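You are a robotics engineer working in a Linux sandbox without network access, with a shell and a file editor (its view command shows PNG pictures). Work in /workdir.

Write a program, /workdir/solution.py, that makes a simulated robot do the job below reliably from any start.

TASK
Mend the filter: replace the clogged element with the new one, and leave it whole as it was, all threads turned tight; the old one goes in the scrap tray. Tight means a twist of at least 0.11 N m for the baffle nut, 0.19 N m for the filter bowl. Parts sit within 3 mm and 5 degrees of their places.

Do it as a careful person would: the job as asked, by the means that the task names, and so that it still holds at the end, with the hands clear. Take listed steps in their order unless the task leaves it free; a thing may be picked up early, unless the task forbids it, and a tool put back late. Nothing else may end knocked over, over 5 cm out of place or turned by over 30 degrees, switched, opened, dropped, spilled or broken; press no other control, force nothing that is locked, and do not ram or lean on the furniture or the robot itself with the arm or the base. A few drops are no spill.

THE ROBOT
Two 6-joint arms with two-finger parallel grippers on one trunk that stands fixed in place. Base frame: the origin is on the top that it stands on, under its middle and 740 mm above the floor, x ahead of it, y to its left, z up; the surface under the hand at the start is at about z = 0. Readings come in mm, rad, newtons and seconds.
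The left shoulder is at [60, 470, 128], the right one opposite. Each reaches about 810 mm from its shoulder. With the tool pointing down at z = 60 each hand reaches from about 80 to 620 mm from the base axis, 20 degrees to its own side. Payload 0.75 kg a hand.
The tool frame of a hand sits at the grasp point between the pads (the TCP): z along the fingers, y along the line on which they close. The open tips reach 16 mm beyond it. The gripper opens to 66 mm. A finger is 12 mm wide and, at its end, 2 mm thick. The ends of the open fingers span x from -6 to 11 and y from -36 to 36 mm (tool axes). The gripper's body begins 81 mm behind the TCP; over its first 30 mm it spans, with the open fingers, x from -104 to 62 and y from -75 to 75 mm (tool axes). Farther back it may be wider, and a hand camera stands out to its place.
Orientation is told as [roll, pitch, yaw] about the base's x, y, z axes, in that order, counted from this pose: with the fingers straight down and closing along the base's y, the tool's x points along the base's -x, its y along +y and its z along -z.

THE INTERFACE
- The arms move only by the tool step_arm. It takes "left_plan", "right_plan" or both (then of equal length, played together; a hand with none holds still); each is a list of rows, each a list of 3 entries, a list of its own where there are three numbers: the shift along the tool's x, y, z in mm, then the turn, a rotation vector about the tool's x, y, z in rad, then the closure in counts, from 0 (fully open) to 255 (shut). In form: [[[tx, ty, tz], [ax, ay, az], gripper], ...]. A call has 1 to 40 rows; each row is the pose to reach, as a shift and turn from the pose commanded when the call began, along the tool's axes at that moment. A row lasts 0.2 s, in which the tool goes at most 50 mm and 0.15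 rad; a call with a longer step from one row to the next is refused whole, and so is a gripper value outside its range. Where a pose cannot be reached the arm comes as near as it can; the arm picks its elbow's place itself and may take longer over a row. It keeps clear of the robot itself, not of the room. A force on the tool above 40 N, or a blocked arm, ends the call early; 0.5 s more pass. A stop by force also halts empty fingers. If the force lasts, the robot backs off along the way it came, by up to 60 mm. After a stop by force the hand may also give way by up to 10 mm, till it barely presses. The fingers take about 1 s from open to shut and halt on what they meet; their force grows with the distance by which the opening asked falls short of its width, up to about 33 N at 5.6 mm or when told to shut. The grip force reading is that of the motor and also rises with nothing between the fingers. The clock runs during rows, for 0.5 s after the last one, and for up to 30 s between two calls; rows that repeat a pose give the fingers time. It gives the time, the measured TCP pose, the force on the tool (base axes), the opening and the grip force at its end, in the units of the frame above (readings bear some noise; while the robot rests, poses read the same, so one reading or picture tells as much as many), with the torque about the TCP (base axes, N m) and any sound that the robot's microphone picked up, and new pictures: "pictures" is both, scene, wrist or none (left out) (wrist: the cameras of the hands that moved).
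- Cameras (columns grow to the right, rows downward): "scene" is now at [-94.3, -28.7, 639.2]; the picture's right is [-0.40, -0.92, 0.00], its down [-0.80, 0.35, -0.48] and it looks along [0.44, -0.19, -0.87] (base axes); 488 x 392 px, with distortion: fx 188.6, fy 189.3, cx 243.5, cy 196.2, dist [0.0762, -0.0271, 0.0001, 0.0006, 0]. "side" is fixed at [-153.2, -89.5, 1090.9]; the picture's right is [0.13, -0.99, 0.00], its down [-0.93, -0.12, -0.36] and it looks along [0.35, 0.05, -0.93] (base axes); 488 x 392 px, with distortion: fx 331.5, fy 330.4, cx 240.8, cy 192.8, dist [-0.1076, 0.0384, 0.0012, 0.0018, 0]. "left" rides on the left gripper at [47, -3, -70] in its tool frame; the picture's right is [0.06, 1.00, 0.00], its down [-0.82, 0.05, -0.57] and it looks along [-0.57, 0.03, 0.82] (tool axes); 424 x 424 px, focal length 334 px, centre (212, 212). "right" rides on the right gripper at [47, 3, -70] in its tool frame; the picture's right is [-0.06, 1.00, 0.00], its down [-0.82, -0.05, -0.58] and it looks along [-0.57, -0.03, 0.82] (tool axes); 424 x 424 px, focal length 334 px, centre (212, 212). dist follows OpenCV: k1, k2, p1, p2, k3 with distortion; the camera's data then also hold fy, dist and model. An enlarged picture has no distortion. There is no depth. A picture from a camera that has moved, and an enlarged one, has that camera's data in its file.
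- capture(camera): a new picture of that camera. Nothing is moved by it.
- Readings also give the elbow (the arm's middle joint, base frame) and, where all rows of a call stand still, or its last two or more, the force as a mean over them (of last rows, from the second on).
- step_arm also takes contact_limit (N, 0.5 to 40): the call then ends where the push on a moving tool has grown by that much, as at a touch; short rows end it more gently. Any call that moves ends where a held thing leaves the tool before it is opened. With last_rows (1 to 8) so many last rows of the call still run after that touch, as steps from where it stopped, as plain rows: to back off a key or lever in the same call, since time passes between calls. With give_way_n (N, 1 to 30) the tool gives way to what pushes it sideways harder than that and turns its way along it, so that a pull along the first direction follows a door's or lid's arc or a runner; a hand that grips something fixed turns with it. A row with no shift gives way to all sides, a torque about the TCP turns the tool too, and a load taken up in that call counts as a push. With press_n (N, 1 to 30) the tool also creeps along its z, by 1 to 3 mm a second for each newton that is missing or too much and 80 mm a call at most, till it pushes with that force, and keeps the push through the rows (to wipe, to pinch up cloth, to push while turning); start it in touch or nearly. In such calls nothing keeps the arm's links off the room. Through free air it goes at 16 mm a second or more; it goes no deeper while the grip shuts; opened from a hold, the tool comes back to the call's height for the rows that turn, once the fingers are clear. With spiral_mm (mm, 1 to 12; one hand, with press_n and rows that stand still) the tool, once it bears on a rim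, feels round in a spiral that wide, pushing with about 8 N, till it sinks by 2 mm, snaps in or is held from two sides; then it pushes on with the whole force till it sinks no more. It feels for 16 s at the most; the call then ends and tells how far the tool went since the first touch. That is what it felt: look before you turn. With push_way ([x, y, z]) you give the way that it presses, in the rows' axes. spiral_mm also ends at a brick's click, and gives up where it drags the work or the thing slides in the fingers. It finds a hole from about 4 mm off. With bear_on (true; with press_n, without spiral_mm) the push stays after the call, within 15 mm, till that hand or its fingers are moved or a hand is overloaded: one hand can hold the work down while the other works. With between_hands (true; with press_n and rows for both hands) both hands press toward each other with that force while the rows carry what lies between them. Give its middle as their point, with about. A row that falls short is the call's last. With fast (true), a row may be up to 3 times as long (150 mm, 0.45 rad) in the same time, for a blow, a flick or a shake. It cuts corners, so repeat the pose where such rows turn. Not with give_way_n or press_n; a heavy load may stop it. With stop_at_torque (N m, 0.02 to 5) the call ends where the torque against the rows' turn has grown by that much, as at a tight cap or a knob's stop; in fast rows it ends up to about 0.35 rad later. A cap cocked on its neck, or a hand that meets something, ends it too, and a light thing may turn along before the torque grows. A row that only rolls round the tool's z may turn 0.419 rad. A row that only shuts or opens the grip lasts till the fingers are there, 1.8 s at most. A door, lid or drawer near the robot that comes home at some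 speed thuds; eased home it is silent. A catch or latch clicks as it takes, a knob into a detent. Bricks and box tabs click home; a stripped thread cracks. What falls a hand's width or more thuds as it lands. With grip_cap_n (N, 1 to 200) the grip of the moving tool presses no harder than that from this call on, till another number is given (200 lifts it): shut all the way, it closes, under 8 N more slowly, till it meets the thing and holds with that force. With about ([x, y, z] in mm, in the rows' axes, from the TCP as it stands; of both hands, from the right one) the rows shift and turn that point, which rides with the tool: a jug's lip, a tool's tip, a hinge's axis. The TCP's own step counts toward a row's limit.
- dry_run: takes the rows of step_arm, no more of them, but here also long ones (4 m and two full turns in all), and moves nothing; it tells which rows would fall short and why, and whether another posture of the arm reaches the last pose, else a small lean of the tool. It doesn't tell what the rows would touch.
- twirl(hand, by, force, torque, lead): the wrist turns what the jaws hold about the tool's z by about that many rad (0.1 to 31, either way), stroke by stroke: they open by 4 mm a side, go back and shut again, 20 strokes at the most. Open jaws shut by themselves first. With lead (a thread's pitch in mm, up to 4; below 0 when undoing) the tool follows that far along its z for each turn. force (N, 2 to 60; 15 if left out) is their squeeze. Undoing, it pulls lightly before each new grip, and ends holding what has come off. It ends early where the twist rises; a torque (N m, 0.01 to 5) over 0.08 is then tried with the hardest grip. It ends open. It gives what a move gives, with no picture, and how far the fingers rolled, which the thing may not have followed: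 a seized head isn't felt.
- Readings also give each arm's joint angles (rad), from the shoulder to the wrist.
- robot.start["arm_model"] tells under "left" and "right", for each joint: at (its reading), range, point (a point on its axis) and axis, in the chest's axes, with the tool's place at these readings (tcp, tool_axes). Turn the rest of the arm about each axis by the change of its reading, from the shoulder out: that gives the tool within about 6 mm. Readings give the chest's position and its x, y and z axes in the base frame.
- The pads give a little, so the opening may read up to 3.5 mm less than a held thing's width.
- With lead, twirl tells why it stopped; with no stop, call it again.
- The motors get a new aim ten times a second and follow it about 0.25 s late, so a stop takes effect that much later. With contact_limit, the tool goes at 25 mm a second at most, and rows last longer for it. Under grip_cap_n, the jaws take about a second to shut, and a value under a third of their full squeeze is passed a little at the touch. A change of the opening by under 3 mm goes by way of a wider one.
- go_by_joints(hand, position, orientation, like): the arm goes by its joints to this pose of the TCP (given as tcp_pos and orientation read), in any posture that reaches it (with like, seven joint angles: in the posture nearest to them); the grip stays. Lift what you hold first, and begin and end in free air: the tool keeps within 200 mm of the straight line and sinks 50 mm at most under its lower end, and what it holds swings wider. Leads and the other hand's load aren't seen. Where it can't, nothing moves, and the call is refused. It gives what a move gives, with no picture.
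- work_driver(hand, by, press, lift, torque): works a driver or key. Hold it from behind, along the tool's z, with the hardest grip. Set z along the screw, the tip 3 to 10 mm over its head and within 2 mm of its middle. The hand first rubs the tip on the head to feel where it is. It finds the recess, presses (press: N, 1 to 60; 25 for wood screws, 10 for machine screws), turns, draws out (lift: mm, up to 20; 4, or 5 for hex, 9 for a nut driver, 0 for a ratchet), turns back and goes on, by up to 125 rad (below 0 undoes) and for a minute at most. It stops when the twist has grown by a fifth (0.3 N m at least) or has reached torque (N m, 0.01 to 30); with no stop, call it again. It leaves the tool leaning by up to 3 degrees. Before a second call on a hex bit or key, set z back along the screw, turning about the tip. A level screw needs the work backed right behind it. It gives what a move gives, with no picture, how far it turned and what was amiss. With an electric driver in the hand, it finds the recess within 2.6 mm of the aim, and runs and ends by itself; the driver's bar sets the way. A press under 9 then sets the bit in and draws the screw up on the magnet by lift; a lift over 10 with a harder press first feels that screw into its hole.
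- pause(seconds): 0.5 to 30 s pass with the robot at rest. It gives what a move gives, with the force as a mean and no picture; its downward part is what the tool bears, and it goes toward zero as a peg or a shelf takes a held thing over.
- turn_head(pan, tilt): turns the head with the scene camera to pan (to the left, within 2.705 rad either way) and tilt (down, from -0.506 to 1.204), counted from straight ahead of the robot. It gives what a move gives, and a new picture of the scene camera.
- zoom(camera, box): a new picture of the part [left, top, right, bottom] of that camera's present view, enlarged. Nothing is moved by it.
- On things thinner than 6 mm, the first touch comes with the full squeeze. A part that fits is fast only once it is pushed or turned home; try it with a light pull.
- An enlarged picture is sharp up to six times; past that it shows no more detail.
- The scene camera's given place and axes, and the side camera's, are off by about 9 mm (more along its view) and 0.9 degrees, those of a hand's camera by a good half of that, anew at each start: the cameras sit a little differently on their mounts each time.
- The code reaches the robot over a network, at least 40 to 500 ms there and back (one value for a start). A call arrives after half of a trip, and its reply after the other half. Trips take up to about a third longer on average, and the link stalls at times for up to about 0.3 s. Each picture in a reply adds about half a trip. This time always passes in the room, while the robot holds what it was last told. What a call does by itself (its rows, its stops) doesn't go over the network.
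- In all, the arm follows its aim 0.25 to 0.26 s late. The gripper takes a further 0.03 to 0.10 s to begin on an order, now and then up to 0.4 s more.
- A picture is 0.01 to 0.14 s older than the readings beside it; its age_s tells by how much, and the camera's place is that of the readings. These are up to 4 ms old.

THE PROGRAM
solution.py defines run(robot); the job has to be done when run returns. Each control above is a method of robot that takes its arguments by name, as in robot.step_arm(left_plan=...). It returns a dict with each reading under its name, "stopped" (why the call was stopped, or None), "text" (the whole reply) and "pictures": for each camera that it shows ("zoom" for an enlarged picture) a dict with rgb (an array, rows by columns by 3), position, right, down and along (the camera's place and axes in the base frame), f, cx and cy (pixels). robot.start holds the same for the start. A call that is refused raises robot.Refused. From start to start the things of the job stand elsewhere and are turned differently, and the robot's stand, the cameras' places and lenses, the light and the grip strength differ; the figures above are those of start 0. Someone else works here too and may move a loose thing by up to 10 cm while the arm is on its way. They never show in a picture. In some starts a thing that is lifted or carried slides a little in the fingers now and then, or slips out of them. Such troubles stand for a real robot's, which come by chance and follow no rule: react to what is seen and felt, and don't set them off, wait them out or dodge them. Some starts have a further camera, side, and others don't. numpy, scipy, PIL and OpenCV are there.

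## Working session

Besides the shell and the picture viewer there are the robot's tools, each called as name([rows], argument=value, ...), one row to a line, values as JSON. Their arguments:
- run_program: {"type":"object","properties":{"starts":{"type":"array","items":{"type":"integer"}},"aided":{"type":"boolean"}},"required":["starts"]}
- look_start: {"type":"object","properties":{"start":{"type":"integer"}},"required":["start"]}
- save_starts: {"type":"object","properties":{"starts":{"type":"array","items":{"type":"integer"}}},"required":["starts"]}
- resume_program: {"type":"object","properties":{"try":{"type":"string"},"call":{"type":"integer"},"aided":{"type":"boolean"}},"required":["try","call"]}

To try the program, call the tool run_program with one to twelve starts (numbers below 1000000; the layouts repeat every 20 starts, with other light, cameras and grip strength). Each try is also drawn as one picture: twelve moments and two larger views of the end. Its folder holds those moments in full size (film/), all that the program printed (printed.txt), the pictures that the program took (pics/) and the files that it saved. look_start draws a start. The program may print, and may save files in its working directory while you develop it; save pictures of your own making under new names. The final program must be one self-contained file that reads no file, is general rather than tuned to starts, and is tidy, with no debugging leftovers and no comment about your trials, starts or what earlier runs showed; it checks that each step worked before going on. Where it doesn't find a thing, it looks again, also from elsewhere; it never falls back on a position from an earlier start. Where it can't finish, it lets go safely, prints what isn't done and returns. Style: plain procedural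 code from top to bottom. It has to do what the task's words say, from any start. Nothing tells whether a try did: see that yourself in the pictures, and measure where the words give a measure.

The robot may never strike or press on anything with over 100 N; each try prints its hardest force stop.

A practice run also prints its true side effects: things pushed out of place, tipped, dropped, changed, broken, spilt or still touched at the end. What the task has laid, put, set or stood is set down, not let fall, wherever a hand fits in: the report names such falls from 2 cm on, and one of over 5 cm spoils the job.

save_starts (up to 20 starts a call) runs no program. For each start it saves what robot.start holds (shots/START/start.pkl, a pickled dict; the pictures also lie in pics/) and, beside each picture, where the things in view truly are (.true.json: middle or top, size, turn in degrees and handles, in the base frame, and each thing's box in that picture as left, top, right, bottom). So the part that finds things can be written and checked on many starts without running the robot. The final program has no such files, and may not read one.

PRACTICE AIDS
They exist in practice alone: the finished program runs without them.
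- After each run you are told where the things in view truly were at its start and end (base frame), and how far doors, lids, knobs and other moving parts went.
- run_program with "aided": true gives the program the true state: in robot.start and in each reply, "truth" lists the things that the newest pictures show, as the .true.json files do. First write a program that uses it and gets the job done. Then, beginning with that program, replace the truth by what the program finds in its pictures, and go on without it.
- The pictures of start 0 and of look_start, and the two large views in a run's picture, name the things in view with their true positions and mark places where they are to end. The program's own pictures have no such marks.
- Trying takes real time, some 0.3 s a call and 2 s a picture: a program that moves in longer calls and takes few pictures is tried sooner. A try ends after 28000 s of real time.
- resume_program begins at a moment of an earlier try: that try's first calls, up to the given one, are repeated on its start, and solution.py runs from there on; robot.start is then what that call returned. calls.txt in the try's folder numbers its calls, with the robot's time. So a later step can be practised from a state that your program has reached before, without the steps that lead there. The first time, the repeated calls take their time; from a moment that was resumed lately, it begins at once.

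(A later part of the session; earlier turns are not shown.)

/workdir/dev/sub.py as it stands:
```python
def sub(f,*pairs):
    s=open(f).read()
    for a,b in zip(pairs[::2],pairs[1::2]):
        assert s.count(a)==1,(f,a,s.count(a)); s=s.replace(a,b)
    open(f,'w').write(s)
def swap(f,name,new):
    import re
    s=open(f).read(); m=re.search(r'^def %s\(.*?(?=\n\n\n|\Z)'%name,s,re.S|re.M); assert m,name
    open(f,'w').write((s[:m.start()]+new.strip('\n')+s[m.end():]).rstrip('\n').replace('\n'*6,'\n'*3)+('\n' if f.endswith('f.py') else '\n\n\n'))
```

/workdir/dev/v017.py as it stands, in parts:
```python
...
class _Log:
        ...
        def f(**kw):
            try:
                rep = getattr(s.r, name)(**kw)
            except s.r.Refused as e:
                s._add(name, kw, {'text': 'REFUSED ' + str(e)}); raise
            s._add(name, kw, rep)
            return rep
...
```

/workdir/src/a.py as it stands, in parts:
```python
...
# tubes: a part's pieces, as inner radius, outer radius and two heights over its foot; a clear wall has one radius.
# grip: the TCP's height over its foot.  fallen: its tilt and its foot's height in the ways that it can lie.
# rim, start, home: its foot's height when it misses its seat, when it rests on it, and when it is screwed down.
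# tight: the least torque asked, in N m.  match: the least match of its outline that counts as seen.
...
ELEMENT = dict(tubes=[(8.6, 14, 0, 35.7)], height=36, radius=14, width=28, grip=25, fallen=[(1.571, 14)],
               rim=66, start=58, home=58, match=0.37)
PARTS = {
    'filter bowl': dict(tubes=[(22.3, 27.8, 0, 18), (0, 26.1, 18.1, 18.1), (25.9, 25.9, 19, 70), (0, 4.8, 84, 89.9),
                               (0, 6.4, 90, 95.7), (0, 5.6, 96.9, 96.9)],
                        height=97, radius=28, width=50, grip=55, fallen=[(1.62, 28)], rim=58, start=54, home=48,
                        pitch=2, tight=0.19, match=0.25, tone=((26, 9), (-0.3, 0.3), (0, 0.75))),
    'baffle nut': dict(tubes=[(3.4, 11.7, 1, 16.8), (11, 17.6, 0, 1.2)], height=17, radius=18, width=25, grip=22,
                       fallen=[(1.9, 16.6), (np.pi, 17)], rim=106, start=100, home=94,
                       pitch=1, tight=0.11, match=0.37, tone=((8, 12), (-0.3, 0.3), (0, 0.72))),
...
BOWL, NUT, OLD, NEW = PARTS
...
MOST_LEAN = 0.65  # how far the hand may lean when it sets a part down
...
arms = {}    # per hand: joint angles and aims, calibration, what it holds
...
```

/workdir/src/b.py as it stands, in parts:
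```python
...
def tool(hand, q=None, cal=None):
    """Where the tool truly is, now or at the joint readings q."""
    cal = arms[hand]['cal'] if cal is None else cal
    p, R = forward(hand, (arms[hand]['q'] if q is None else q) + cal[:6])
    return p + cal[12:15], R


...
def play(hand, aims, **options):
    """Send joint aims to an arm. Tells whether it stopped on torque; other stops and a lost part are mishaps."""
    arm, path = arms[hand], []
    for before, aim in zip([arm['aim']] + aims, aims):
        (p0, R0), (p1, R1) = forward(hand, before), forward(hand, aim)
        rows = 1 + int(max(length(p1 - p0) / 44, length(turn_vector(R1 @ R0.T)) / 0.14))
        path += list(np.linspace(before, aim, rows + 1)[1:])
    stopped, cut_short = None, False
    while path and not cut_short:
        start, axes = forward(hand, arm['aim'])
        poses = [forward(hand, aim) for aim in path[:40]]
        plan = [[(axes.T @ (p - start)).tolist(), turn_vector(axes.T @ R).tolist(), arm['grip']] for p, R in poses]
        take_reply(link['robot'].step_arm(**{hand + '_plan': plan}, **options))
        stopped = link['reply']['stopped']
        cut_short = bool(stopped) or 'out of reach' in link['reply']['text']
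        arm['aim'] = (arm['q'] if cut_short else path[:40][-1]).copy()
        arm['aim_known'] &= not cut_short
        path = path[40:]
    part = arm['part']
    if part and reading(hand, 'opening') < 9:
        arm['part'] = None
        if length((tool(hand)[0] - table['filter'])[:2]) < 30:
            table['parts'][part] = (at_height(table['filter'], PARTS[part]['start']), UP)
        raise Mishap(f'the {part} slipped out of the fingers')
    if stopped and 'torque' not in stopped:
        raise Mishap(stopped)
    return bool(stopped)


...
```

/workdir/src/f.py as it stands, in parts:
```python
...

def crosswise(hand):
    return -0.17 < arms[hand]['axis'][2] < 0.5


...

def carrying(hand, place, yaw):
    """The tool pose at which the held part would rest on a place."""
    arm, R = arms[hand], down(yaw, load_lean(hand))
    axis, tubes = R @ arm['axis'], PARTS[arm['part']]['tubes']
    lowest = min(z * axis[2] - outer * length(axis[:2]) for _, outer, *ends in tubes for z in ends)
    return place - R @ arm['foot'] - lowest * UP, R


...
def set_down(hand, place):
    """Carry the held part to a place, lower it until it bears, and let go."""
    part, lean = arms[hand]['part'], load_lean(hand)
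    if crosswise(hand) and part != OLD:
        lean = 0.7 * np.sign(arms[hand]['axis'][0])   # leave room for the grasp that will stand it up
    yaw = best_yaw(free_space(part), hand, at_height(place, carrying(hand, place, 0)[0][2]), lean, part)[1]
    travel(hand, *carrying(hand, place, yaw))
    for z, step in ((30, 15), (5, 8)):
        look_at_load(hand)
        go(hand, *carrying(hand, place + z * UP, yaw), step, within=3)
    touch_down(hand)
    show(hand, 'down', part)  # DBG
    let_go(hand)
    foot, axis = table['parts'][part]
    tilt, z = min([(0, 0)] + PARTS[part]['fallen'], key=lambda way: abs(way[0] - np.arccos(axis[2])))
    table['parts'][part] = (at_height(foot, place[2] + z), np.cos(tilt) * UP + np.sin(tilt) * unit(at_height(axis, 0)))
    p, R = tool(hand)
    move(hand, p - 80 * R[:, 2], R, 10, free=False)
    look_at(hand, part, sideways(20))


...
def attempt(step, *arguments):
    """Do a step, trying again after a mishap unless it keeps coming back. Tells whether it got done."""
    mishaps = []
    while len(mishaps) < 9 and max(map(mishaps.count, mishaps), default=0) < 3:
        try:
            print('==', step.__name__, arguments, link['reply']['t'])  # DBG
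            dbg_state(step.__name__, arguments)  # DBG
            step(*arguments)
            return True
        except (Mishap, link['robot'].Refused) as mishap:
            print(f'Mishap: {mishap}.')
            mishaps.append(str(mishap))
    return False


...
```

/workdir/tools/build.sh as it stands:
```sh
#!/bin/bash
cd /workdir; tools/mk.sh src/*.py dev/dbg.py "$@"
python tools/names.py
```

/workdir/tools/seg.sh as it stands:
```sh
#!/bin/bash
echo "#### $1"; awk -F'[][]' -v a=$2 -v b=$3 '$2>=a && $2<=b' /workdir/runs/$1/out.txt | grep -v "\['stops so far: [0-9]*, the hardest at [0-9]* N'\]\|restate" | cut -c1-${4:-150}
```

run_program(starts=[300,302,304,314,319,321,323,326,330,333,336,337], aided=true)

```text
start 300: the program ran to its end; ended at 1187 s after 619 calls; force stops 0; side effects: none; picture: runs/024_start300/film.png
truly, at the start (base frame, mm): new element middle [55.0, -61.0, 18.0], turned -86.0 degrees; baffle nut middle [164.0, 0.0, 102.0], turned -90.0 degrees; filter bowl middle [164.0, 0.0, 97.0], turned -90.0 degrees; clogged element middle [164.0, 0.0, 76.0], turned -90.0 degrees; scrap tray top [156.0, -215.0, 4.0], turned -65.0 degrees; leaflet holder middle [479.0, 540.0, 107.0], turned -90.0 degrees; scrap tray middle [156.0, -215.0, 15.0], turned -65.0 degrees
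truly, at the end (base frame, mm): new element middle [164.0, 0.0, 76.0], turned 93.0 degrees; baffle nut middle [164.0, 0.0, 102.0], turned -51.0 degrees; filter bowl middle [164.0, 0.0, 97.0], turned -110.0 degrees; clogged element middle [147.0, -219.0, 22.0], turned -98.0 degrees; scrap tray top [155.0, -217.0, 4.0], turned -64.0 degrees; leaflet holder middle [479.0, 540.0, 107.0], turned -90.0 degrees; scrap tray middle [155.0, -217.0, 15.0], turned -64.0 degrees
[619] The filter is mended.

start 302: the program ran to its end; ended at 1344 s after 681 calls; force stops 0; side effects: none; picture: runs/024_start302/film.png
truly, at the start (base frame, mm): new element middle [282.0, 200.0, 18.0], turned 68.0 degrees; baffle nut middle [314.0, 0.0, 102.0], turned -90.0 degrees; filter bowl middle [314.0, 0.0, 97.0], turned -90.0 degrees; clogged element middle [314.0, 0.0, 76.0], turned -90.0 degrees; scrap tray top [199.0, -111.0, 4.0], turned -84.0 degrees; scrap tray middle [199.0, -111.0, 15.0], turned -84.0 degrees; leaflet middle [502.0, 47.0, 133.0], turned -96.0 degrees
truly, at the end (base frame, mm): new element middle [314.0, -1.0, 76.0], turned 57.0 degrees; baffle nut middle [314.0, 0.0, 102.0], turned -61.0 degrees; filter bowl middle [314.0, 0.0, 97.0], turned -104.0 degrees; clogged element middle [200.0, -110.0, 22.0], turned -85.0 degrees; scrap tray top [199.0, -111.0, 4.0], turned -84.0 degrees; scrap tray middle [199.0, -111.0, 15.0], turned -84.0 degrees
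[681] The filter is mended.

start 304: the program ran to its end; ended at 1313 s after 679 calls; force stops 0; side effects: none; picture: runs/024_start304/film.png
truly, at the start (base frame, mm): new element middle [243.0, 206.0, 18.0], turned 44.0 degrees; baffle nut middle [164.0, 0.0, 102.0], turned -90.0 degrees; filter bowl middle [164.0, 0.0, 97.0], turned -90.0 degrees; clogged element middle [164.0, 0.0, 76.0], turned -90.0 degrees; scrap tray top [189.0, -168.0, 4.0], turned -62.0 degrees; leaflet middle [435.0, -88.0, 133.0], turned -103.0 degrees; scrap tray middle [189.0, -168.0, 15.0], turned -62.0 degrees
truly, at the end (base frame, mm): new element middle [164.0, 0.0, 76.0], turned 47.0 degrees; baffle nut middle [164.0, 0.0, 102.0], turned -45.0 degrees; filter bowl middle [164.0, 0.0, 97.0], turned -99.0 degrees; clogged element middle [195.0, -172.0, 22.0], turned -101.0 degrees; scrap tray top [189.0, -168.0, 4.0], turned -62.0 degrees; leaflet holder middle [479.0, 540.0, 107.0], turned -90.0 degrees; scrap tray middle [189.0, -168.0, 15.0], turned -62.0 degrees; leaflet middle [435.0, -88.0, 133.0], turned -103.0 degrees
[679] The filter is mended.

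start 314: the program ran to its end; ended at 796 s after 293 calls; force stops 0; side effects: none; picture: runs/024_start314/film.png
truly, at the start (base frame, mm): new element middle [120.0, 171.0, 18.0], turned 155.0 degrees; baffle nut middle [214.0, 50.0, 102.0], turned -90.0 degrees; filter bowl middle [214.0, 50.0, 97.0], turned -90.0 degrees; clogged element middle [214.0, 50.0, 76.0], turned -90.0 degrees; scrap tray top [145.0, -203.0, 4.0], turned -89.0 degrees; leaflet middle [388.0, -10.0, 133.0], turned -92.0 degrees; scrap tray middle [145.0, -203.0, 15.0], turned -89.0 degrees
truly, at the end (base frame, mm): new element middle [120.0, 171.0, 18.0], turned 155.0 degrees; baffle nut middle [214.0, 50.0, 102.0], turned -90.0 degrees; filter bowl middle [223.0, 327.0, 27.0], turned -3.0 degrees; clogged element middle [214.0, 50.0, 76.0], turned -90.0 degrees; scrap tray top [145.0, -203.0, 4.0], turned -89.0 degrees; scrap tray middle [145.0, -203.0, 15.0], turned -89.0 degrees; leaflet holder middle [529.0, 590.0, 107.0], turned -90.0 degrees
wl off, take the nut off, put the clogged element in the tray, fit the new element, screw the nut on, screw the bowl on.

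start 319: the program ran to its end; ended at 1286 s after 697 calls; force stops 0; side effects: none; picture: runs/024_start319/film.png
truly, at the start (base frame, mm): new element middle [176.0, 140.0, 18.0], turned 46.0 degrees; baffle nut middle [164.0, 0.0, 102.0], turned -90.0 degrees; filter bowl middle [164.0, 0.0, 97.0], turned -90.0 degrees; clogged element middle [164.0, 0.0, 76.0], turned -90.0 degrees; scrap tray top [115.0, -166.0, 4.0], turned -68.0 degrees; leaflet middle [354.0, -32.0, 133.0], turned -95.0 degrees; scrap tray middle [115.0, -166.0, 15.0], turned -68.0 degrees
truly, at the end (base frame, mm): new element middle [164.0, 0.0, 76.0], turned -20.0 degrees; baffle nut middle [164.0, 0.0, 102.0], turned 50.0 degrees; filter bowl middle [164.0, 0.0, 97.0], turned 59.0 degrees; clogged element middle [112.0, -170.0, 22.0], turned -88.0 degrees; scrap tray top [115.0, -166.0, 4.0], turned -68.0 degrees; leaflet holder middle [479.0, 540.0, 107.0], turned -90.0 degrees; scrap tray middle [115.0, -166.0, 15.0], turned -68.0 degrees
[697] The filter is mended.

start 321: the program ran to its end; ended at 1181 s after 658 calls; force stops 0; side effects: none; picture: runs/024_start321/film.png
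truly, at the start (base frame, mm): new element middle [120.0, 47.0, 18.0], turned -176.0 degrees; baffle nut middle [214.0, 0.0, 102.0], turned -90.0 degrees; filter bowl middle [214.0, 0.0, 97.0], turned -90.0 degrees; clogged element middle [214.0, 0.0, 76.0], turned -90.0 degrees; scrap tray top [202.0, -191.0, 4.0], turned -102.0 degrees; leaflet middle [454.0, 4.0, 133.0], turned -92.0 degrees; scrap tray middle [202.0, -191.0, 15.0], turned -102.0 degrees
truly, at the end (base frame, mm): new element middle [214.0, 0.0, 76.0], turned -122.0 degrees; baffle nut middle [214.0, 0.0, 102.0], turned -74.0 degrees; filter bowl middle [214.0, 0.0, 97.0], turned 44.0 degrees; clogged element middle [204.0, -192.0, 22.0], turned -100.0 degrees; scrap tray top [202.0, -191.0, 4.0], turned -102.0 degrees; leaflet holder middle [529.0, 540.0, 107.0], turned -90.0 degrees; scrap tray middle [202.0, -191.0, 15.0], turned -102.0 degrees
[658] The filter is mended.

start 323: the program ran to its end; ended at 1258 s after 602 calls; force stops 0; side effects: none; picture: runs/024_start323/film.png
truly, at the start (base frame, mm): new element middle [258.0, -80.0, 18.0], turned 20.0 degrees; baffle nut middle [264.0, 0.0, 102.0], turned -90.0 degrees; filter bowl middle [264.0, 0.0, 97.0], turned -90.0 degrees; clogged element middle [264.0, 0.0, 76.0], turned -90.0 degrees; scrap tray top [157.0, -151.0, 4.0], turned -101.0 degrees; leaflet middle [492.0, 115.0, 133.0], turned -92.0 degrees; scrap tray middle [157.0, -151.0, 15.0], turned -101.0 degrees
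truly, at the end (base frame, mm): new element middle [264.0, 0.0, 76.0], turned -10.0 degrees; baffle nut middle [264.0, 0.0, 102.0], turned -50.0 degrees; filter bowl middle [264.0, 0.0, 97.0], turned -102.0 degrees; clogged element middle [156.0, -149.0, 22.0], turned -83.0 degrees; scrap tray top [157.0, -150.0, 4.0], turned -101.0 degrees; leaflet holder middle [579.0, 540.0, 107.0], turned -90.0 degrees; scrap tray middle [157.0, -150.0, 15.0], turned -101.0 degrees; leaflet middle [492.0, 115.0, 133.0], turned -92.0 degrees
[602] The filter is mended.

start 326: the program ran to its end; ended at 743 s after 260 calls; force stops 0; side effects: none; picture: runs/024_start326/film.png
truly, at the start (base frame, mm): new element middle [236.0, 188.0, 18.0], turned -132.0 degrees; baffle nut middle [164.0, 100.0, 102.0], turned -90.0 degrees; filter bowl middle [164.0, 100.0, 97.0], turned -90.0 degrees; clogged element middle [164.0, 100.0, 76.0], turned -90.0 degrees; scrap tray top [203.0, -96.0, 4.0], turned -102.0 degrees; leaflet middle [478.0, 28.0, 133.0], turned -88.0 degrees; leaflet holder middle [479.0, 640.0, 107.0], turned -90.0 degrees
truly, at the end (base frame, mm): new element middle [236.0, 188.0, 18.0], turned -132.0 degrees; baffle nut middle [164.0, 100.0, 102.0], turned -90.0 degrees; filter bowl middle [39.0, 64.0, 26.0], turned 45.0 degrees; clogged element middle [164.0, 100.0, 76.0], turned -90.0 degrees; scrap tray top [203.0, -96.0, 4.0], turned -102.0 degrees; leaflet holder middle [479.0, 640.0, 107.0], turned -90.0 degrees
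wl off, take the nut off, put the clogged element in the tray, fit the new element, screw the nut on, screw the bowl on.

start 330: the program ran to its end; ended at 1137 s after 589 calls; force stops 0; side effects: none; picture: runs/024_start330/film.png
truly, at the start (base frame, mm): new element middle [98.0, -11.0, 18.0], turned -76.0 degrees; baffle nut middle [214.0, 50.0, 102.0], turned -90.0 degrees; filter bowl middle [214.0, 50.0, 97.0], turned -90.0 degrees; clogged element middle [214.0, 50.0, 76.0], turned -90.0 degrees; scrap tray top [214.0, -124.0, 4.0], turned -122.0 degrees; leaflet middle [476.0, 144.0, 133.0], turned -102.0 degrees; scrap tray middle [214.0, -124.0, 15.0], turned -122.0 degrees
truly, at the end (base frame, mm): new element middle [214.0, 50.0, 76.0], turned -118.0 degrees; baffle nut middle [214.0, 50.0, 102.0], turned -45.0 degrees; filter bowl middle [214.0, 50.0, 97.0], turned -98.0 degrees; clogged element middle [215.0, -125.0, 22.0], turned -97.0 degrees; scrap tray top [214.0, -124.0, 4.0], turned -122.0 degrees; leaflet holder middle [529.0, 590.0, 107.0], turned -90.0 degrees; leaflet middle [476.0, 144.0, 133.0], turned -102.0 degrees; scrap tray middle [214.0, -124.0, 15.0], turned -122.0 degrees
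[589] The filter is mended.

start 333: the program ran to its end; ended at 1438 s after 685 calls; force stops 0; side effects: none; picture: runs/024_start333/film.png
truly, at the start (base frame, mm): new element middle [184.0, 29.0, 18.0], turned -113.0 degrees; baffle nut middle [164.0, -50.0, 102.0], turned -90.0 degrees; filter bowl middle [164.0, -50.0, 97.0], turned -90.0 degrees; clogged element middle [164.0, -50.0, 76.0], turned -90.0 degrees; scrap tray top [155.0, -203.0, 4.0], turned -83.0 degrees; leaflet holder middle [479.0, 490.0, 107.0], turned -90.0 degrees; scrap tray middle [155.0, -203.0, 15.0], turned -83.0 degrees; leaflet middle [373.0, 49.0, 133.0], turned -101.0 degrees
truly, at the end (base frame, mm): new element middle [164.0, -50.0, 76.0], turned -99.0 degrees; baffle nut middle [164.0, -50.0, 102.0], turned -86.0 degrees; filter bowl middle [164.0, -50.0, 97.0], turned 65.0 degrees; clogged element middle [156.0, -200.0, 22.0], turned -95.0 degrees; scrap tray top [154.0, -204.0, 4.0], turned -83.0 degrees; leaflet holder middle [479.0, 490.0, 107.0], turned -90.0 degrees; scrap tray middle [154.0, -204.0, 15.0], turned -83.0 degrees
[685] The filter is mended.

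start 336: the program ran to its end; ended at 1180 s after 602 calls; force stops 0; side effects: none; picture: runs/024_start336/film.png
truly, at the start (base frame, mm): new element middle [140.0, 172.0, 18.0], turned 130.0 degrees; baffle nut middle [264.0, 100.0, 102.0], turned -90.0 degrees; filter bowl middle [264.0, 100.0, 97.0], turned -90.0 degrees; clogged element middle [264.0, 100.0, 76.0], turned -90.0 degrees; scrap tray top [251.0, -139.0, 4.0], turned -69.0 degrees; leaflet middle [532.0, 125.0, 133.0], turned -93.0 degrees
truly, at the end (base frame, mm): new element middle [264.0, 100.0, 76.0], turned 133.0 degrees; baffle nut middle [264.0, 100.0, 102.0], turned -117.0 degrees; filter bowl middle [264.0, 100.0, 97.0], turned -111.0 degrees; clogged element middle [260.0, -130.0, 18.0], turned 149.0 degrees; scrap tray top [251.0, -140.0, 4.0], turned -70.0 degrees; scrap tray middle [251.0, -140.0, 15.0], turned -70.0 degrees; leaflet holder middle [579.0, 640.0, 107.0], turned -90.0 degrees
[602] The filter is mended.

start 337: the program ran to its end; ended at 1325 s after 708 calls; force stops 1, the hardest at 40 N; side effects: none; picture: runs/024_start337/film.png
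truly, at the start (base frame, mm): new element middle [228.0, 137.0, 18.0], turned 126.0 degrees; baffle nut middle [214.0, 50.0, 102.0], turned -90.0 degrees; filter bowl middle [214.0, 50.0, 97.0], turned -90.0 degrees; clogged element middle [214.0, 50.0, 76.0], turned -90.0 degrees; scrap tray top [204.0, -157.0, 4.0], turned -121.0 degrees; scrap tray middle [204.0, -157.0, 15.0], turned -121.0 degrees; leaflet middle [512.0, 15.0, 133.0], turned -91.0 degrees
truly, at the end (base frame, mm): new element middle [214.0, 49.0, 76.0], turned 122.0 degrees; baffle nut middle [214.0, 50.0, 102.0], turned 114.0 degrees; filter bowl middle [214.0, 50.0, 97.0], turned 7.0 degrees; clogged element middle [204.0, -155.0, 22.0], turned -100.0 degrees; scrap tray top [204.0, -157.0, 4.0], turned -121.0 degrees; leaflet holder middle [529.0, 590.0, 107.0], turned -90.0 degrees; scrap tray middle [204.0, -157.0, 15.0], turned -121.0 degrees
[708] The filter is mended.
```

```bash
cd /workdir; for s in 314 326; do tools/seg.sh 024_start$s 100 2000 150 | grep -v -E "restate|==" | head -48; echo; done; grep -h -E "bow |DROP ->" runs/024_*/out.txt | cut -c1-90 | paste - - 
```

```text
#### 024_start314
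[105] free after 7 by 3.0 p [ -1.    1.5 113.1] Fz -2.5 Tz 0.03 op 50.0 32.8 
[109]    >> ['heard: thud']
[109] DROP filter bowl [  0.22  69.23 206.31]
[111] DROP -> ([63.0, 310.0], 43.0, 92, -11.0)
[112] Mishap: the filter bowl slipped out of the fingers.
{638s}[148] found filter bowl ['0.41'] err [-5.9  5.6 -0.3] tilt 92
[148] grasp filter bowl ['0.69 left 3.8 0.0', '0.69 left 6.9 -0.0']
[153] see filter bowl 0.38 [ 56.71 367.09  28.34] err [-3.9 -1.8 -0.3] tilt 92
[155] see filter bowl 0.40 [ 56.38 366.99  28.83] err [-3.8 -1.6 -0.3] tilt 92
[157] see filter bowl 0.45 [ 56.46 366.34  29.25] err [-3.6 -2.1 -0.2] tilt 92
[162] load 0.38 [-48.2    0.     9.76] tilt 57.1 err [-7.6  2.6 -6.6] tilt 71
[162] load 0.64 [-51.14   0.    13.85] tilt 54.2 err [-2.8  0.2  0.9] tilt 71
[164] load 0.60 [-51.09  -0.    13.7 ] tilt 54.2 err [-3.   0.8  0.8] tilt 34
[169] down p [-29.  242.9  57.3] Fz 10.1 Tz -0.02 op 46.8 33.2 
[173] plain 0.23
[173] see filter bowl 0.34 [213.19 313.7    1.51] err [ 37.6 -13.8  21.7] tilt 93
[173] grasp filter bowl ['0.00 left -0.0 0.0', '0.08 left -0.0 -0.2']
[177] plain 0.22
[177] see filter bowl 0.26 [191.33 322.95   2.17] err [ 12.9 -12.5  21.8] tilt 93
[177] Mishap: the filter bowl is no longer at [213. 314.   2.].
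{1178s}[213] found filter bowl ['0.43'] err [ 0.4  6.7 -1.5] tilt 93
[213] grasp filter bowl ['0.69 left 0.3 0.0', '0.78 left 3.4 -0.0']
[217] see filter bowl 0.40 [227.73 302.17  28.62] err [-2.1 -0.8 -1.3] tilt 93
[219] see filter bowl 0.44 [227.05 302.63  29.75] err [-2.7 -0.5 -1.2] tilt 93
[221] see filter bowl 0.48 [226.94 302.26  29.72] err [-2.8 -0.7 -1.2] tilt 93
[226] load 0.50 [-51.18  -0.    -3.9 ] tilt 57.2 err [-2.7 -2.9  2.2] tilt 91
[227]    >> ['stopped in row 8 (left hand): the held thing left the tool; the commanded pose is now the measured one']
[227] Mishap: the filter bowl slipped out of the fingers.
{1341s}[252] found filter bowl ['0.49'] err [-6.4  1.4 -1.4] tilt 93
[252] grasp filter bowl ['0.69 left 4.2 0.0', '2.95 left 7.3 -0.0']
[256] see filter bowl 0.45 [-41.26 178.05  28.29] err [-2.  -1.8 -1.4] tilt 93
[258] see filter bowl 0.46 [-41.31 178.45  28.92] err [-2.3 -1.5 -1.3] tilt 93
[260] see filter bowl 0.48 [-40.88 177.86  30.82] err [-2.2 -2.2 -1.1] tilt 93
[265] load 0.51 [-50.1   -0.    -5.54] tilt 57.3 err [-2.6  0.5  0.7] tilt 92
[267] load 0.52 [-50.08   0.    -5.55] tilt 57.3 err [-3.4  0.4 -0. ] tilt 92
[273] down p [  5.  279.2  22.4] Fz 14.3 Tz 0.02 op 46.3 32.7 
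[277] see filter bowl 0.40 [237.58 298.54  29.41] err [-2.8  1.  -1.2] tilt 93
[277] grasp filter bowl ['0.02 left -0.9 0.7', '0.15 left -0.9 0.6']
[282] see filter bowl 0.51 [237.07 299.49  27.1 ] err [-3.6  2.1 -1.5] tilt 93
[284] see filter bowl 0.55 [237.31 298.85  28.09] err [-3.3  1.4 -1.4] tilt 93
[286] see filter bowl 0.52 [236.87 298.17  28.09] err [-3.4  0.7 -1.4] tilt 93
[288]    >> ['stopped in row 8 (left hand): the held thing left the tool; the commanded pose is now the measured one']
[288] Mishap: the filter bowl slipped out of the fingers.
[293] Not done: take the bowl off, take the nut off, put the clogged element in the tray, fit the new element, screw the nut on, screw the bowl on.

#### 024_start326
[105] free after 7 by 5.5 p [ -0.4   1.  115.7] Fz -2.9 Tz -0.01 op 49.3 30.4 
[108]    >> ['heard: thud']
[108] DROP filter bowl [-44.14  16.43 210.85]
[110] DROP -> ([39.0, 64.0], 45.0, 92, -11.0)
[111] Mishap: the filter bowl slipped out of the fingers.
{663s}[147] found filter bowl ['0.41', '0.34'] err [-0.1  1.3 -0.4] tilt 92
[147] grasp filter bowl ['6.73 left 0.9 0.7', '6.99 left 0.9 0.6']
[151] see filter bowl 0.46 [76.95 34.62 28.13] err [-2.6  0.4 -0.4] tilt 92
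[153] see filter bowl 0.47 [77.52 35.19 26.93] err [-2.   1.1 -0.5] tilt 92
[154]    >> ["left hand out of reach, approached as far as the arm can: row 3 (row 3: the arm would meet the robot's body; short by 9.0 mm and 0.0 rad
[156]    >> ["left hand out of reach, approached as far as the arm can: row 1 (row 1: the arm would meet the robot's body; short by 11.0 mm and 0.0 ra
[158]    >> ["left hand out of reach, approached as far as the arm can: row 1 (row 1: the arm would meet the robot's body; short by 11.0 mm and 0.0 ra
[159] Mishap: it found no way there; nothing moved.
[159] grasp filter bowl ['6.76 left 0.9 0.7', '7.08 left 4.0 -0.6']
[163] plain 0.29
[163] see filter bowl 0.32 [76.62 32.66 28.9 ] err [-2.3 -0.8 -0.3] tilt 92
[165] plain 0.27
[165] see filter bowl 0.28 [77.16 33.08 30.02] err [-1.9 -0.7 -0.1] tilt 92
[165] Mishap: the filter bowl is no longer at [77. 33. 29.].
{1102s}[202] found filter bowl ['0.33', '0.32'] err [ 29.2 -16.5  22.5] tilt 92
[202] grasp filter bowl ['0.46 left -0.6 0.6', '1.48 left -0.3 0.4']
[206] plain 0.22
[206] see filter bowl 0.26 [61.73 80.11  0.56] err [15.9 13.8 22.6] tilt 92
[206] Mishap: the filter bowl is no longer at [69. 46.  0.].
{1471s}[241] found filter bowl ['0.31'] err [ 0.2  1.5 -0.4] tilt 92
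[241] grasp filter bowl ['6.74 left 0.9 0.7', '7.00 left 0.9 0.6']
[245] see filter bowl 0.45 [76.52 34.38 28.91] err [-3.   0.1 -0.3] tilt 92
[247] see filter bowl 0.47 [77.36 35.23 27.24] err [-2.2  1.  -0.5] tilt 92
[248]    >> ["left hand out of reach, approached as far as the arm can: row 3 (row 3: the arm would meet the robot's body; short by 6.0 mm and 0.0 rad
[249] Mishap: it found no way there; nothing moved.
[249] grasp filter bowl ['6.77 left 0.9 0.7', '7.09 left 4.1 -0.6']
[253] see filter bowl 0.44 [80.54 32.35 24.36] err [ 0.8 -2.1 -0.8] tilt 92
[255] see filter bowl 0.46 [77.22 35.27 27.59] err [-2.2  1.2 -0.4] tilt 92
[256]    >> ["left hand out of reach, approached as far as the arm can: row 2 (row 2: the arm would meet the robot's body; short by 4.0 mm and 0.0 rad
[257] Mishap: it found no way there; nothing moved.
[260] Not done: take the bowl off, take the nut off, put the clogged element in the tray, fit the new element, screw the nut on, screw the bowl on.

[252] DROP -> ([159.0, -126.0], -81.0, 0, 0.0)	[310] DROP -> ([-151.0, -276.0], -41.0, 90, -6.0)
[336] bow [  8.87 109.64   0.  ] 20.0 -> 12.2	[373] bow [ 32.8  -37.74   0.  ] 8.8 -> 1.6
[282] DROP -> ([313.0, 0.0], -92.0, 0, 58.0)	[513] DROP -> ([78.0, 111.0], -137.0, 93, -13.0)
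[296] DROP -> ([215.0, 109.0], 57.0, 0, 0.0)	[513] DROP -> ([50.0, 113.0], -77.0, 93, -10.0)
[111] DROP -> ([63.0, 310.0], 43.0, 92, -11.0)	[121] bow [40.18 29.76  0.  ] 19.1 -> 1.0
[287] DROP -> ([233.0, 103.0], 64.0, 90, -6.0)	[559] DROP -> ([153.0, 215.0], 5.0, 93, -14.0)
[306] DROP -> ([118.0, 66.0], -174.0, 90, -2.0)	[440] DROP -> ([135.0, 79.0], -48.0, 0, 0.0)
[236] DROP -> ([157.0, 36.0], -11.0, 0, 0.0)	[508] DROP -> ([281.0, 131.0], -52.0, 0, 0.0)
[110] DROP -> ([39.0, 64.0], 45.0, 92, -11.0)	[250] DROP -> ([214.0, 50.0], -90.0, 0, 58.0)
[305] DROP -> ([-33.0, 74.0], -163.0, 90, -2.0)	[110] DROP -> ([25.0, -89.0], -61.0, 93, -12.0)
[288] DROP -> ([258.0, -230.0], 126.0, 180, 0.0)	[254] DROP -> ([259.0, 14.0], 54.0, 90, -2.0)
[371] DROP -> ([78.0, 145.0], -72.0, 0, 0.0)	[231] DROP -> ([-9.0, 137.0], 149.0, 0, 0.0)
[510] DROP -> ([15.0, 136.0], -66.0, 93, -6.0)	
```

```bash
cd /workdir; cat > /tmp/ed.py <<'EOF'
exec(open('/workdir/dev/sub.py').read())
s=open('src/f.py').read()
a=s.index('def crosswise(hand):'); b=s.index('def carrying(')
s=s[:a]+'''def slant(hand):
    """The lean at which the hand would hold its load upright."""
    x, _, z = arms[hand]['axis']
    return np.arctan2(-x, -z)


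def can_stand(hand):
    return abs(slant(hand)) < MOST_LEAN + 0.05


def must_lie(hand):
    return abs(slant(hand)) > MOST_LEAN + PARTS[arms[hand]['part']]['steady']


def load_lean(hand):
    """The lean that holds the load as upright as the table allows, or on its side if it would topple."""
    tilt = PARTS[arms[hand]['part']]['fallen'][0][0] if must_lie(hand) else 0
    return np.clip(slant(hand) - np.copysign(tilt, slant(hand)), -MOST_LEAN, MOST_LEAN)


'''+s[b:]
open('src/f.py','w').write(s)
sub('src/f.py',"    if crosswise(hand) and part != OLD:","    if must_lie(hand) and abs(lean) < 0.4 and part != OLD:")
sub('src/a.py',
"# grip: the TCP's height over its foot.  fallen: its tilt and its foot's height in the ways that it can lie.\n",
"# grip: the TCP's height over its foot.  steady: the tilt from which it rights itself.\n# fallen: its tilt and its foot's height in the ways that it can lie.\n",
"               rim=66, start=58, home=58, match=0.37)","               steady=0.55, rim=66, start=58, home=58, match=0.37)",
'''fallen=[(1.62, 28)], rim=58, start=54, home=48,
                        pitch=2, tight=0.19, match=0.25, tone=((26, 9), (-0.3, 0.3), (0, 0.75))),''',
'''fallen=[(1.62, 28)], steady=0.47,
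                        rim=58, start=54, home=48, pitch=2, tight=0.19,
                        match=0.25, tone=((26, 9), (-0.3, 0.3), (0, 0.75))),''',
"(np.pi, 17)], rim=106,","(np.pi, 17)], steady=0.75, rim=106,")
sub('src/b.py',"slipped out of the fingers')","slipped out of the fingers at {tool(hand)[0].round()}')")
sub('src/f.py',"len(mishaps) < 9 and","len(mishaps) < 12 and")
EOF
python /tmp/ed.py; awk 'length>120 && !/# DBG/' src/*.py; tools/build.sh; tools/seg.sh 024_start337 500 2000 170 | grep -E "DROP|grasp|Mishap|found|>>|down" | head -20; tools/seg.sh 024_start333 100 300 170 | grep -E "DROP|grasp|Mishap|found|>>|down" | head -20
```

```text
unused: []
[508]    >> ['heard: thud']
[508] DROP filter bowl [-146.09  110.81  192.78]
[510] DROP -> ([15.0, 136.0], -66.0, 93, -6.0)
[511] Mishap: the filter bowl slipped out of the fingers.
{1081s}[533] found filter bowl ['0.46', '0.46'] err [ 2.5 -4.2 -1.4] tilt 93
[533] grasp filter bowl ['0.69 left 2.0 0.0', '0.75 left 5.1 -0.0']
[554] down p [ 16.  210.1  22.7] Fz 9.3 Tz 0.01 op 46.5 25.2 
[558] grasp filter bowl ['0.00 left -1.2 0.7', '0.15 left -1.2 0.6']
[569]    >> ['heard: thud', 'stopped in row 20 (left hand): the held thing left the tool; the commanded pose is now the measured one']
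[569] Mishap: the filter bowl slipped out of the fingers.
{1290s}[592] found filter bowl ['0.48', '0.47'] err [-8.8 -3.6 -1.6] tilt 93
[592] grasp filter bowl ['0.01 left 1.0 0.7', '0.15 left 1.0 0.6']
[612]    >> ['stopped in row 2 (left hand): the force on the tool passed its limit at 40 N (the readings are from after the stop); the commanded pose is now the mea']
[612] Mishap: stopped in row 2 (left hand): the force on the tool passed its limit at 40 N (the readings are from after the stop); the commanded pose is now the measured 
[622] down p [-21.2 181.9  68.5] Fz 10.5 Tz 0.02 op 45.4 24.2 
[626] grasp filter bowl ['0.09 left -0.0 0.0', '0.17 left -0.0 -0.2']
[108]    >> ['heard: thud']
[108] DROP filter bowl [-57.04 -36.99 204.19]
[110] DROP -> ([25.0, -89.0], -61.0, 93, -12.0)
[111] Mishap: the filter bowl slipped out of the fingers.
{651s}[145] found filter bowl ['0.41', '0.30', '0.30'] err [ 5.   3.5 -0.9] tilt 93
[145] grasp filter bowl ['0.92 right -1.0 0.7', '1.11 right 2.1 -0.6']
[165] down p [-159.3 -121.9   56.9] Fz 10.9 Tz -0.01 op 48.5 27.4 
[169] grasp filter bowl ['0.00 right -0.0 0.0', '0.08 right -0.0 0.2']
[188] down p [-170.3 -122.2   54.4] Fz 10.3 Tz -0.04 op 49.8 26.9 
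[286] DROP baffle nut [ -0.04  -1.55 162.47]
[288] DROP -> ([258.0, -230.0], 126.0, 180, 0.0)
[289] Mishap: the baffle nut slipped out of the fingers.
[296] Mishap: the baffle nut is no longer at [159. -56. 100.].
```

run_program(starts=[400,401,402,403,404,405,406,407,408,409,410,411])

```text
start 400: the program ran to its end; ended at 1048 s after 530 calls; force stops 0; side effects: none; picture: runs/025_start400/film.png
truly, at the start (base frame, mm): new element middle [55.0, -61.0, 18.0], turned -86.0 degrees; baffle nut middle [164.0, 0.0, 102.0], turned -90.0 degrees; filter bowl middle [164.0, 0.0, 97.0], turned -90.0 degrees; clogged element middle [164.0, 0.0, 76.0], turned -90.0 degrees; scrap tray top [156.0, -215.0, 4.0], turned -65.0 degrees; leaflet holder middle [479.0, 540.0, 107.0], turned -90.0 degrees; scrap tray middle [156.0, -215.0, 15.0], turned -65.0 degrees
truly, at the end (base frame, mm): new element middle [164.0, 0.0, 76.0], turned -118.0 degrees; baffle nut middle [164.0, 0.0, 102.0], turned -48.0 degrees; filter bowl middle [164.0, 0.0, 97.0], turned 61.0 degrees; clogged element middle [153.0, -203.0, 22.0], turned -96.0 degrees; scrap tray top [157.0, -215.0, 4.0], turned -65.0 degrees; leaflet holder middle [479.0, 540.0, 107.0], turned -90.0 degrees; scrap tray middle [157.0, -215.0, 15.0], turned -65.0 degrees
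[530] The filter is mended.

start 401: the program ran to its end; ended at 1075 s after 544 calls; force stops 0; side effects: none; picture: runs/025_start401/film.png
truly, at the start (base frame, mm): new element middle [120.0, 47.0, 18.0], turned -176.0 degrees; baffle nut middle [214.0, 0.0, 102.0], turned -90.0 degrees; filter bowl middle [214.0, 0.0, 97.0], turned -90.0 degrees; clogged element middle [214.0, 0.0, 76.0], turned -90.0 degrees; scrap tray top [202.0, -191.0, 4.0], turned -102.0 degrees; leaflet middle [454.0, 4.0, 133.0], turned -92.0 degrees; scrap tray middle [202.0, -191.0, 15.0], turned -102.0 degrees
truly, at the end (base frame, mm): new element middle [214.0, -1.0, 76.0], turned 174.0 degrees; baffle nut middle [214.0, 0.0, 102.0], turned -61.0 degrees; filter bowl middle [214.0, 0.0, 97.0], turned -97.0 degrees; clogged element middle [203.0, -193.0, 22.0], turned -99.0 degrees; scrap tray top [202.0, -191.0, 4.0], turned -102.0 degrees; leaflet holder middle [529.0, 540.0, 107.0], turned -90.0 degrees; scrap tray middle [202.0, -191.0, 15.0], turned -102.0 degrees
[544] The filter is mended.

start 402: the program ran to its end; ended at 1308 s after 605 calls; force stops 0; side effects: none; picture: runs/025_start402/film.png
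truly, at the start (base frame, mm): new element middle [282.0, 200.0, 18.0], turned 68.0 degrees; baffle nut middle [314.0, 0.0, 102.0], turned -90.0 degrees; filter bowl middle [314.0, 0.0, 97.0], turned -90.0 degrees; clogged element middle [314.0, 0.0, 76.0], turned -90.0 degrees; scrap tray top [199.0, -111.0, 4.0], turned -84.0 degrees; scrap tray middle [199.0, -111.0, 15.0], turned -84.0 degrees; leaflet middle [502.0, 47.0, 133.0], turned -96.0 degrees
truly, at the end (base frame, mm): new element middle [314.0, -1.0, 76.0], turned 57.0 degrees; baffle nut middle [314.0, 0.0, 102.0], turned -40.0 degrees; filter bowl middle [314.0, 0.0, 97.0], turned -74.0 degrees; clogged element middle [201.0, -107.0, 22.0], turned -82.0 degrees; scrap tray top [199.0, -111.0, 4.0], turned -84.0 degrees; leaflet holder middle [629.0, 540.0, 107.0], turned -90.0 degrees; scrap tray middle [199.0, -111.0, 15.0], turned -84.0 degrees
[605] The filter is mended.

start 403: the program ran to its end; ended at 1151 s after 579 calls; force stops 0; side effects: none; picture: runs/025_start403/film.png
truly, at the start (base frame, mm): new element middle [258.0, -80.0, 18.0], turned 20.0 degrees; baffle nut middle [264.0, 0.0, 102.0], turned -90.0 degrees; filter bowl middle [264.0, 0.0, 97.0], turned -90.0 degrees; clogged element middle [264.0, 0.0, 76.0], turned -90.0 degrees; scrap tray top [157.0, -151.0, 4.0], turned -101.0 degrees; leaflet holder middle [579.0, 540.0, 107.0], turned -90.0 degrees; scrap tray middle [157.0, -151.0, 15.0], turned -101.0 degrees; leaflet middle [492.0, 115.0, 133.0], turned -92.0 degrees
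truly, at the end (base frame, mm): new element middle [264.0, 0.0, 76.0], turned 6.0 degrees; baffle nut middle [264.0, 0.0, 102.0], turned -118.0 degrees; filter bowl middle [264.0, 0.0, 97.0], turned -61.0 degrees; clogged element middle [162.0, -152.0, 22.0], turned -86.0 degrees; scrap tray top [157.0, -150.0, 4.0], turned -101.0 degrees; leaflet holder middle [579.0, 540.0, 107.0], turned -90.0 degrees; scrap tray middle [157.0, -150.0, 15.0], turned -101.0 degrees; leaflet middle [492.0, 115.0, 133.0], turned -92.0 degrees
[579] The filter is mended.

start 404: the program ran to its end; ended at 1139 s after 506 calls; force stops 0; side effects: none; picture: runs/025_start404/film.png
truly, at the start (base frame, mm): new element middle [243.0, 206.0, 18.0], turned 44.0 degrees; baffle nut middle [164.0, 0.0, 102.0], turned -90.0 degrees; filter bowl middle [164.0, 0.0, 97.0], turned -90.0 degrees; clogged element middle [164.0, 0.0, 76.0], turned -90.0 degrees; scrap tray top [189.0, -168.0, 4.0], turned -62.0 degrees; leaflet middle [435.0, -88.0, 133.0], turned -103.0 degrees; scrap tray middle [189.0, -168.0, 15.0], turned -62.0 degrees
truly, at the end (base frame, mm): new element middle [164.0, 0.0, 76.0], turned 24.0 degrees; baffle nut middle [164.0, 0.0, 102.0], turned 141.0 degrees; filter bowl middle [164.0, 0.0, 97.0], turned 147.0 degrees; clogged element middle [191.0, -166.0, 22.0], turned -102.0 degrees; scrap tray top [189.0, -168.0, 4.0], turned -62.0 degrees; leaflet holder middle [479.0, 540.0, 107.0], turned -90.0 degrees; scrap tray middle [189.0, -168.0, 15.0], turned -62.0 degrees; leaflet middle [435.0, -88.0, 133.0], turned -103.0 degrees
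[506] The filter is mended.

start 405: the program ran to its end; ended at 1017 s after 508 calls; force stops 0; side effects: none; picture: runs/025_start405/film.png
truly, at the start (base frame, mm): new element middle [103.0, 216.0, 18.0], turned 40.0 degrees; baffle nut middle [214.0, 50.0, 102.0], turned -90.0 degrees; filter bowl middle [214.0, 50.0, 97.0], turned -90.0 degrees; clogged element middle [214.0, 50.0, 76.0], turned -90.0 degrees; scrap tray top [175.0, -211.0, 4.0], turned -117.0 degrees; leaflet middle [391.0, 152.0, 133.0], turned -91.0 degrees; scrap tray middle [175.0, -211.0, 15.0], turned -117.0 degrees
truly, at the end (base frame, mm): new element middle [214.0, 50.0, 76.0], turned 50.0 degrees; baffle nut middle [214.0, 50.0, 102.0], turned -58.0 degrees; filter bowl middle [214.0, 50.0, 97.0], turned 82.0 degrees; clogged element middle [177.0, -209.0, 22.0], turned -98.0 degrees; scrap tray top [175.0, -211.0, 4.0], turned -117.0 degrees; scrap tray middle [175.0, -211.0, 15.0], turned -117.0 degrees; leaflet holder middle [529.0, 590.0, 107.0], turned -90.0 degrees; leaflet middle [391.0, 152.0, 133.0], turned -91.0 degrees
[508] The filter is mended.

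start 406: the program ran to its end; ended at 1027 s after 534 calls; force stops 0; side effects: none; picture: runs/025_start406/film.png
truly, at the start (base frame, mm): new element middle [236.0, 188.0, 18.0], turned -132.0 degrees; baffle nut middle [164.0, 100.0, 102.0], turned -90.0 degrees; filter bowl middle [164.0, 100.0, 97.0], turned -90.0 degrees; clogged element middle [164.0, 100.0, 76.0], turned -90.0 degrees; scrap tray top [203.0, -96.0, 4.0], turned -102.0 degrees; leaflet middle [478.0, 28.0, 133.0], turned -88.0 degrees; leaflet holder middle [479.0, 640.0, 107.0], turned -90.0 degrees
truly, at the end (base frame, mm): new element middle [164.0, 100.0, 76.0], turned -149.0 degrees; baffle nut middle [164.0, 100.0, 102.0], turned -97.0 degrees; filter bowl middle [164.0, 100.0, 97.0], turned -144.0 degrees; clogged element middle [209.0, -102.0, 22.0], turned -101.0 degrees; scrap tray top [203.0, -96.0, 4.0], turned -102.0 degrees; leaflet holder middle [479.0, 640.0, 107.0], turned -90.0 degrees
[534] The filter is mended.

start 407: the program ran to its end; ended at 1165 s after 503 calls; force stops 0; side effects: none; picture: runs/025_start407/film.png
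truly, at the start (base frame, mm): new element middle [215.0, 288.0, 18.0], turned 112.0 degrees; baffle nut middle [214.0, 50.0, 102.0], turned -90.0 degrees; filter bowl middle [214.0, 50.0, 97.0], turned -90.0 degrees; clogged element middle [214.0, 50.0, 76.0], turned -90.0 degrees; scrap tray top [216.0, -198.0, 4.0], turned -91.0 degrees; leaflet middle [412.0, 125.0, 133.0], turned -94.0 degrees; scrap tray middle [216.0, -198.0, 15.0], turned -91.0 degrees
truly, at the end (base frame, mm): new element middle [214.0, 50.0, 76.0], turned 93.0 degrees; baffle nut middle [214.0, 50.0, 102.0], turned -46.0 degrees; filter bowl middle [214.0, 50.0, 97.0], turned -80.0 degrees; clogged element middle [213.0, -193.0, 22.0], turned -103.0 degrees; scrap tray top [216.0, -198.0, 4.0], turned -91.0 degrees; leaflet holder middle [529.0, 590.0, 107.0], turned -90.0 degrees; leaflet middle [412.0, 125.0, 133.0], turned -94.0 degrees; scrap tray middle [216.0, -198.0, 15.0], turned -91.0 degrees
[503] The filter is mended.

start 408: the program ran to its end; ended at 1101 s after 521 calls; force stops 0; side effects: none; picture: runs/025_start408/film.png
truly, at the start (base frame, mm): new element middle [269.0, 251.0, 18.0], turned 131.0 degrees; baffle nut middle [214.0, 50.0, 102.0], turned -90.0 degrees; filter bowl middle [214.0, 50.0, 97.0], turned -90.0 degrees; clogged element middle [214.0, 50.0, 76.0], turned -90.0 degrees; scrap tray top [227.0, -111.0, 4.0], turned -94.0 degrees; leaflet middle [453.0, 89.0, 133.0], turned -104.0 degrees; leaflet holder middle [529.0, 590.0, 107.0], turned -90.0 degrees
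truly, at the end (base frame, mm): new element middle [214.0, 50.0, 76.0], turned 107.0 degrees; baffle nut middle [214.0, 50.0, 102.0], turned -94.0 degrees; filter bowl middle [214.0, 50.0, 97.0], turned -62.0 degrees; clogged element middle [214.0, -113.0, 22.0], turned -98.0 degrees; scrap tray top [227.0, -111.0, 4.0], turned -94.0 degrees; leaflet holder middle [529.0, 590.0, 107.0], turned -90.0 degrees; scrap tray middle [227.0, -111.0, 15.0], turned -94.0 degrees
[521] The filter is mended.

start 409: the program ran to its end; ended at 1163 s after 543 calls; force stops 0; side effects: none; picture: runs/025_start409/film.png
truly, at the start (base frame, mm): new element middle [332.0, 8.0, 18.0], turned 41.0 degrees; baffle nut middle [264.0, 0.0, 102.0], turned -90.0 degrees; filter bowl middle [264.0, 0.0, 97.0], turned -90.0 degrees; clogged element middle [264.0, 0.0, 76.0], turned -90.0 degrees; scrap tray top [357.0, -202.0, 4.0], turned -85.0 degrees; scrap tray middle [357.0, -202.0, 15.0], turned -85.0 degrees; leaflet holder middle [579.0, 540.0, 107.0], turned -90.0 degrees; leaflet middle [538.0, 133.0, 133.0], turned -77.0 degrees
truly, at the end (base frame, mm): new element middle [264.0, 0.0, 76.0], turned 122.0 degrees; baffle nut middle [264.0, 0.0, 102.0], turned -120.0 degrees; filter bowl middle [264.0, 0.0, 97.0], turned -92.0 degrees; clogged element middle [349.0, -201.0, 22.0], turned -114.0 degrees; scrap tray top [357.0, -202.0, 4.0], turned -85.0 degrees; scrap tray middle [357.0, -202.0, 15.0], turned -85.0 degrees; leaflet holder middle [579.0, 540.0, 107.0], turned -90.0 degrees
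[543] The filter is mended.

start 410: the program ran to its end; ended at 1064 s after 525 calls; force stops 0; side effects: none; picture: runs/025_start410/film.png
truly, at the start (base frame, mm): new element middle [98.0, -11.0, 18.0], turned -76.0 degrees; baffle nut middle [214.0, 50.0, 102.0], turned -90.0 degrees; filter bowl middle [214.0, 50.0, 97.0], turned -90.0 degrees; clogged element middle [214.0, 50.0, 76.0], turned -90.0 degrees; scrap tray top [214.0, -124.0, 4.0], turned -122.0 degrees; leaflet middle [476.0, 144.0, 133.0], turned -102.0 degrees; scrap tray middle [214.0, -124.0, 15.0], turned -122.0 degrees
truly, at the end (base frame, mm): new element middle [214.0, 50.0, 76.0], turned 7.0 degrees; baffle nut middle [214.0, 50.0, 102.0], turned -36.0 degrees; filter bowl middle [214.0, 50.0, 97.0], turned -116.0 degrees; clogged element middle [219.0, -125.0, 22.0], turned -99.0 degrees; scrap tray top [214.0, -124.0, 4.0], turned -122.0 degrees; leaflet holder middle [529.0, 590.0, 107.0], turned -90.0 degrees; leaflet middle [476.0, 144.0, 133.0], turned -102.0 degrees; scrap tray middle [214.0, -124.0, 15.0], turned -122.0 degrees
[525] The filter is mended.

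start 411: the program ran to its end; ended at 1033 s after 523 calls; force stops 0; side effects: none; picture: runs/025_start411/film.png
truly, at the start (base frame, mm): new element middle [223.0, 170.0, 18.0], turned -97.0 degrees; baffle nut middle [164.0, 50.0, 102.0], turned -90.0 degrees; filter bowl middle [164.0, 50.0, 97.0], turned -90.0 degrees; clogged element middle [164.0, 50.0, 76.0], turned -90.0 degrees; scrap tray top [261.0, -206.0, 4.0], turned -88.0 degrees; leaflet middle [443.0, 90.0, 133.0], turned -91.0 degrees; scrap tray middle [261.0, -206.0, 15.0], turned -88.0 degrees
truly, at the end (base frame, mm): new element middle [164.0, 50.0, 76.0], turned -113.0 degrees; baffle nut middle [164.0, 50.0, 102.0], turned -102.0 degrees; filter bowl middle [164.0, 50.0, 97.0], turned -83.0 degrees; clogged element middle [255.0, -200.0, 22.0], turned -113.0 degrees; scrap tray top [261.0, -206.0, 4.0], turned -88.0 degrees; leaflet holder middle [479.0, 590.0, 107.0], turned -90.0 degrees; scrap tray middle [261.0, -206.0, 15.0], turned -88.0 degrees; leaflet middle [443.0, 90.0, 133.0], turned -91.0 degrees
[523] The filter is mended.
```

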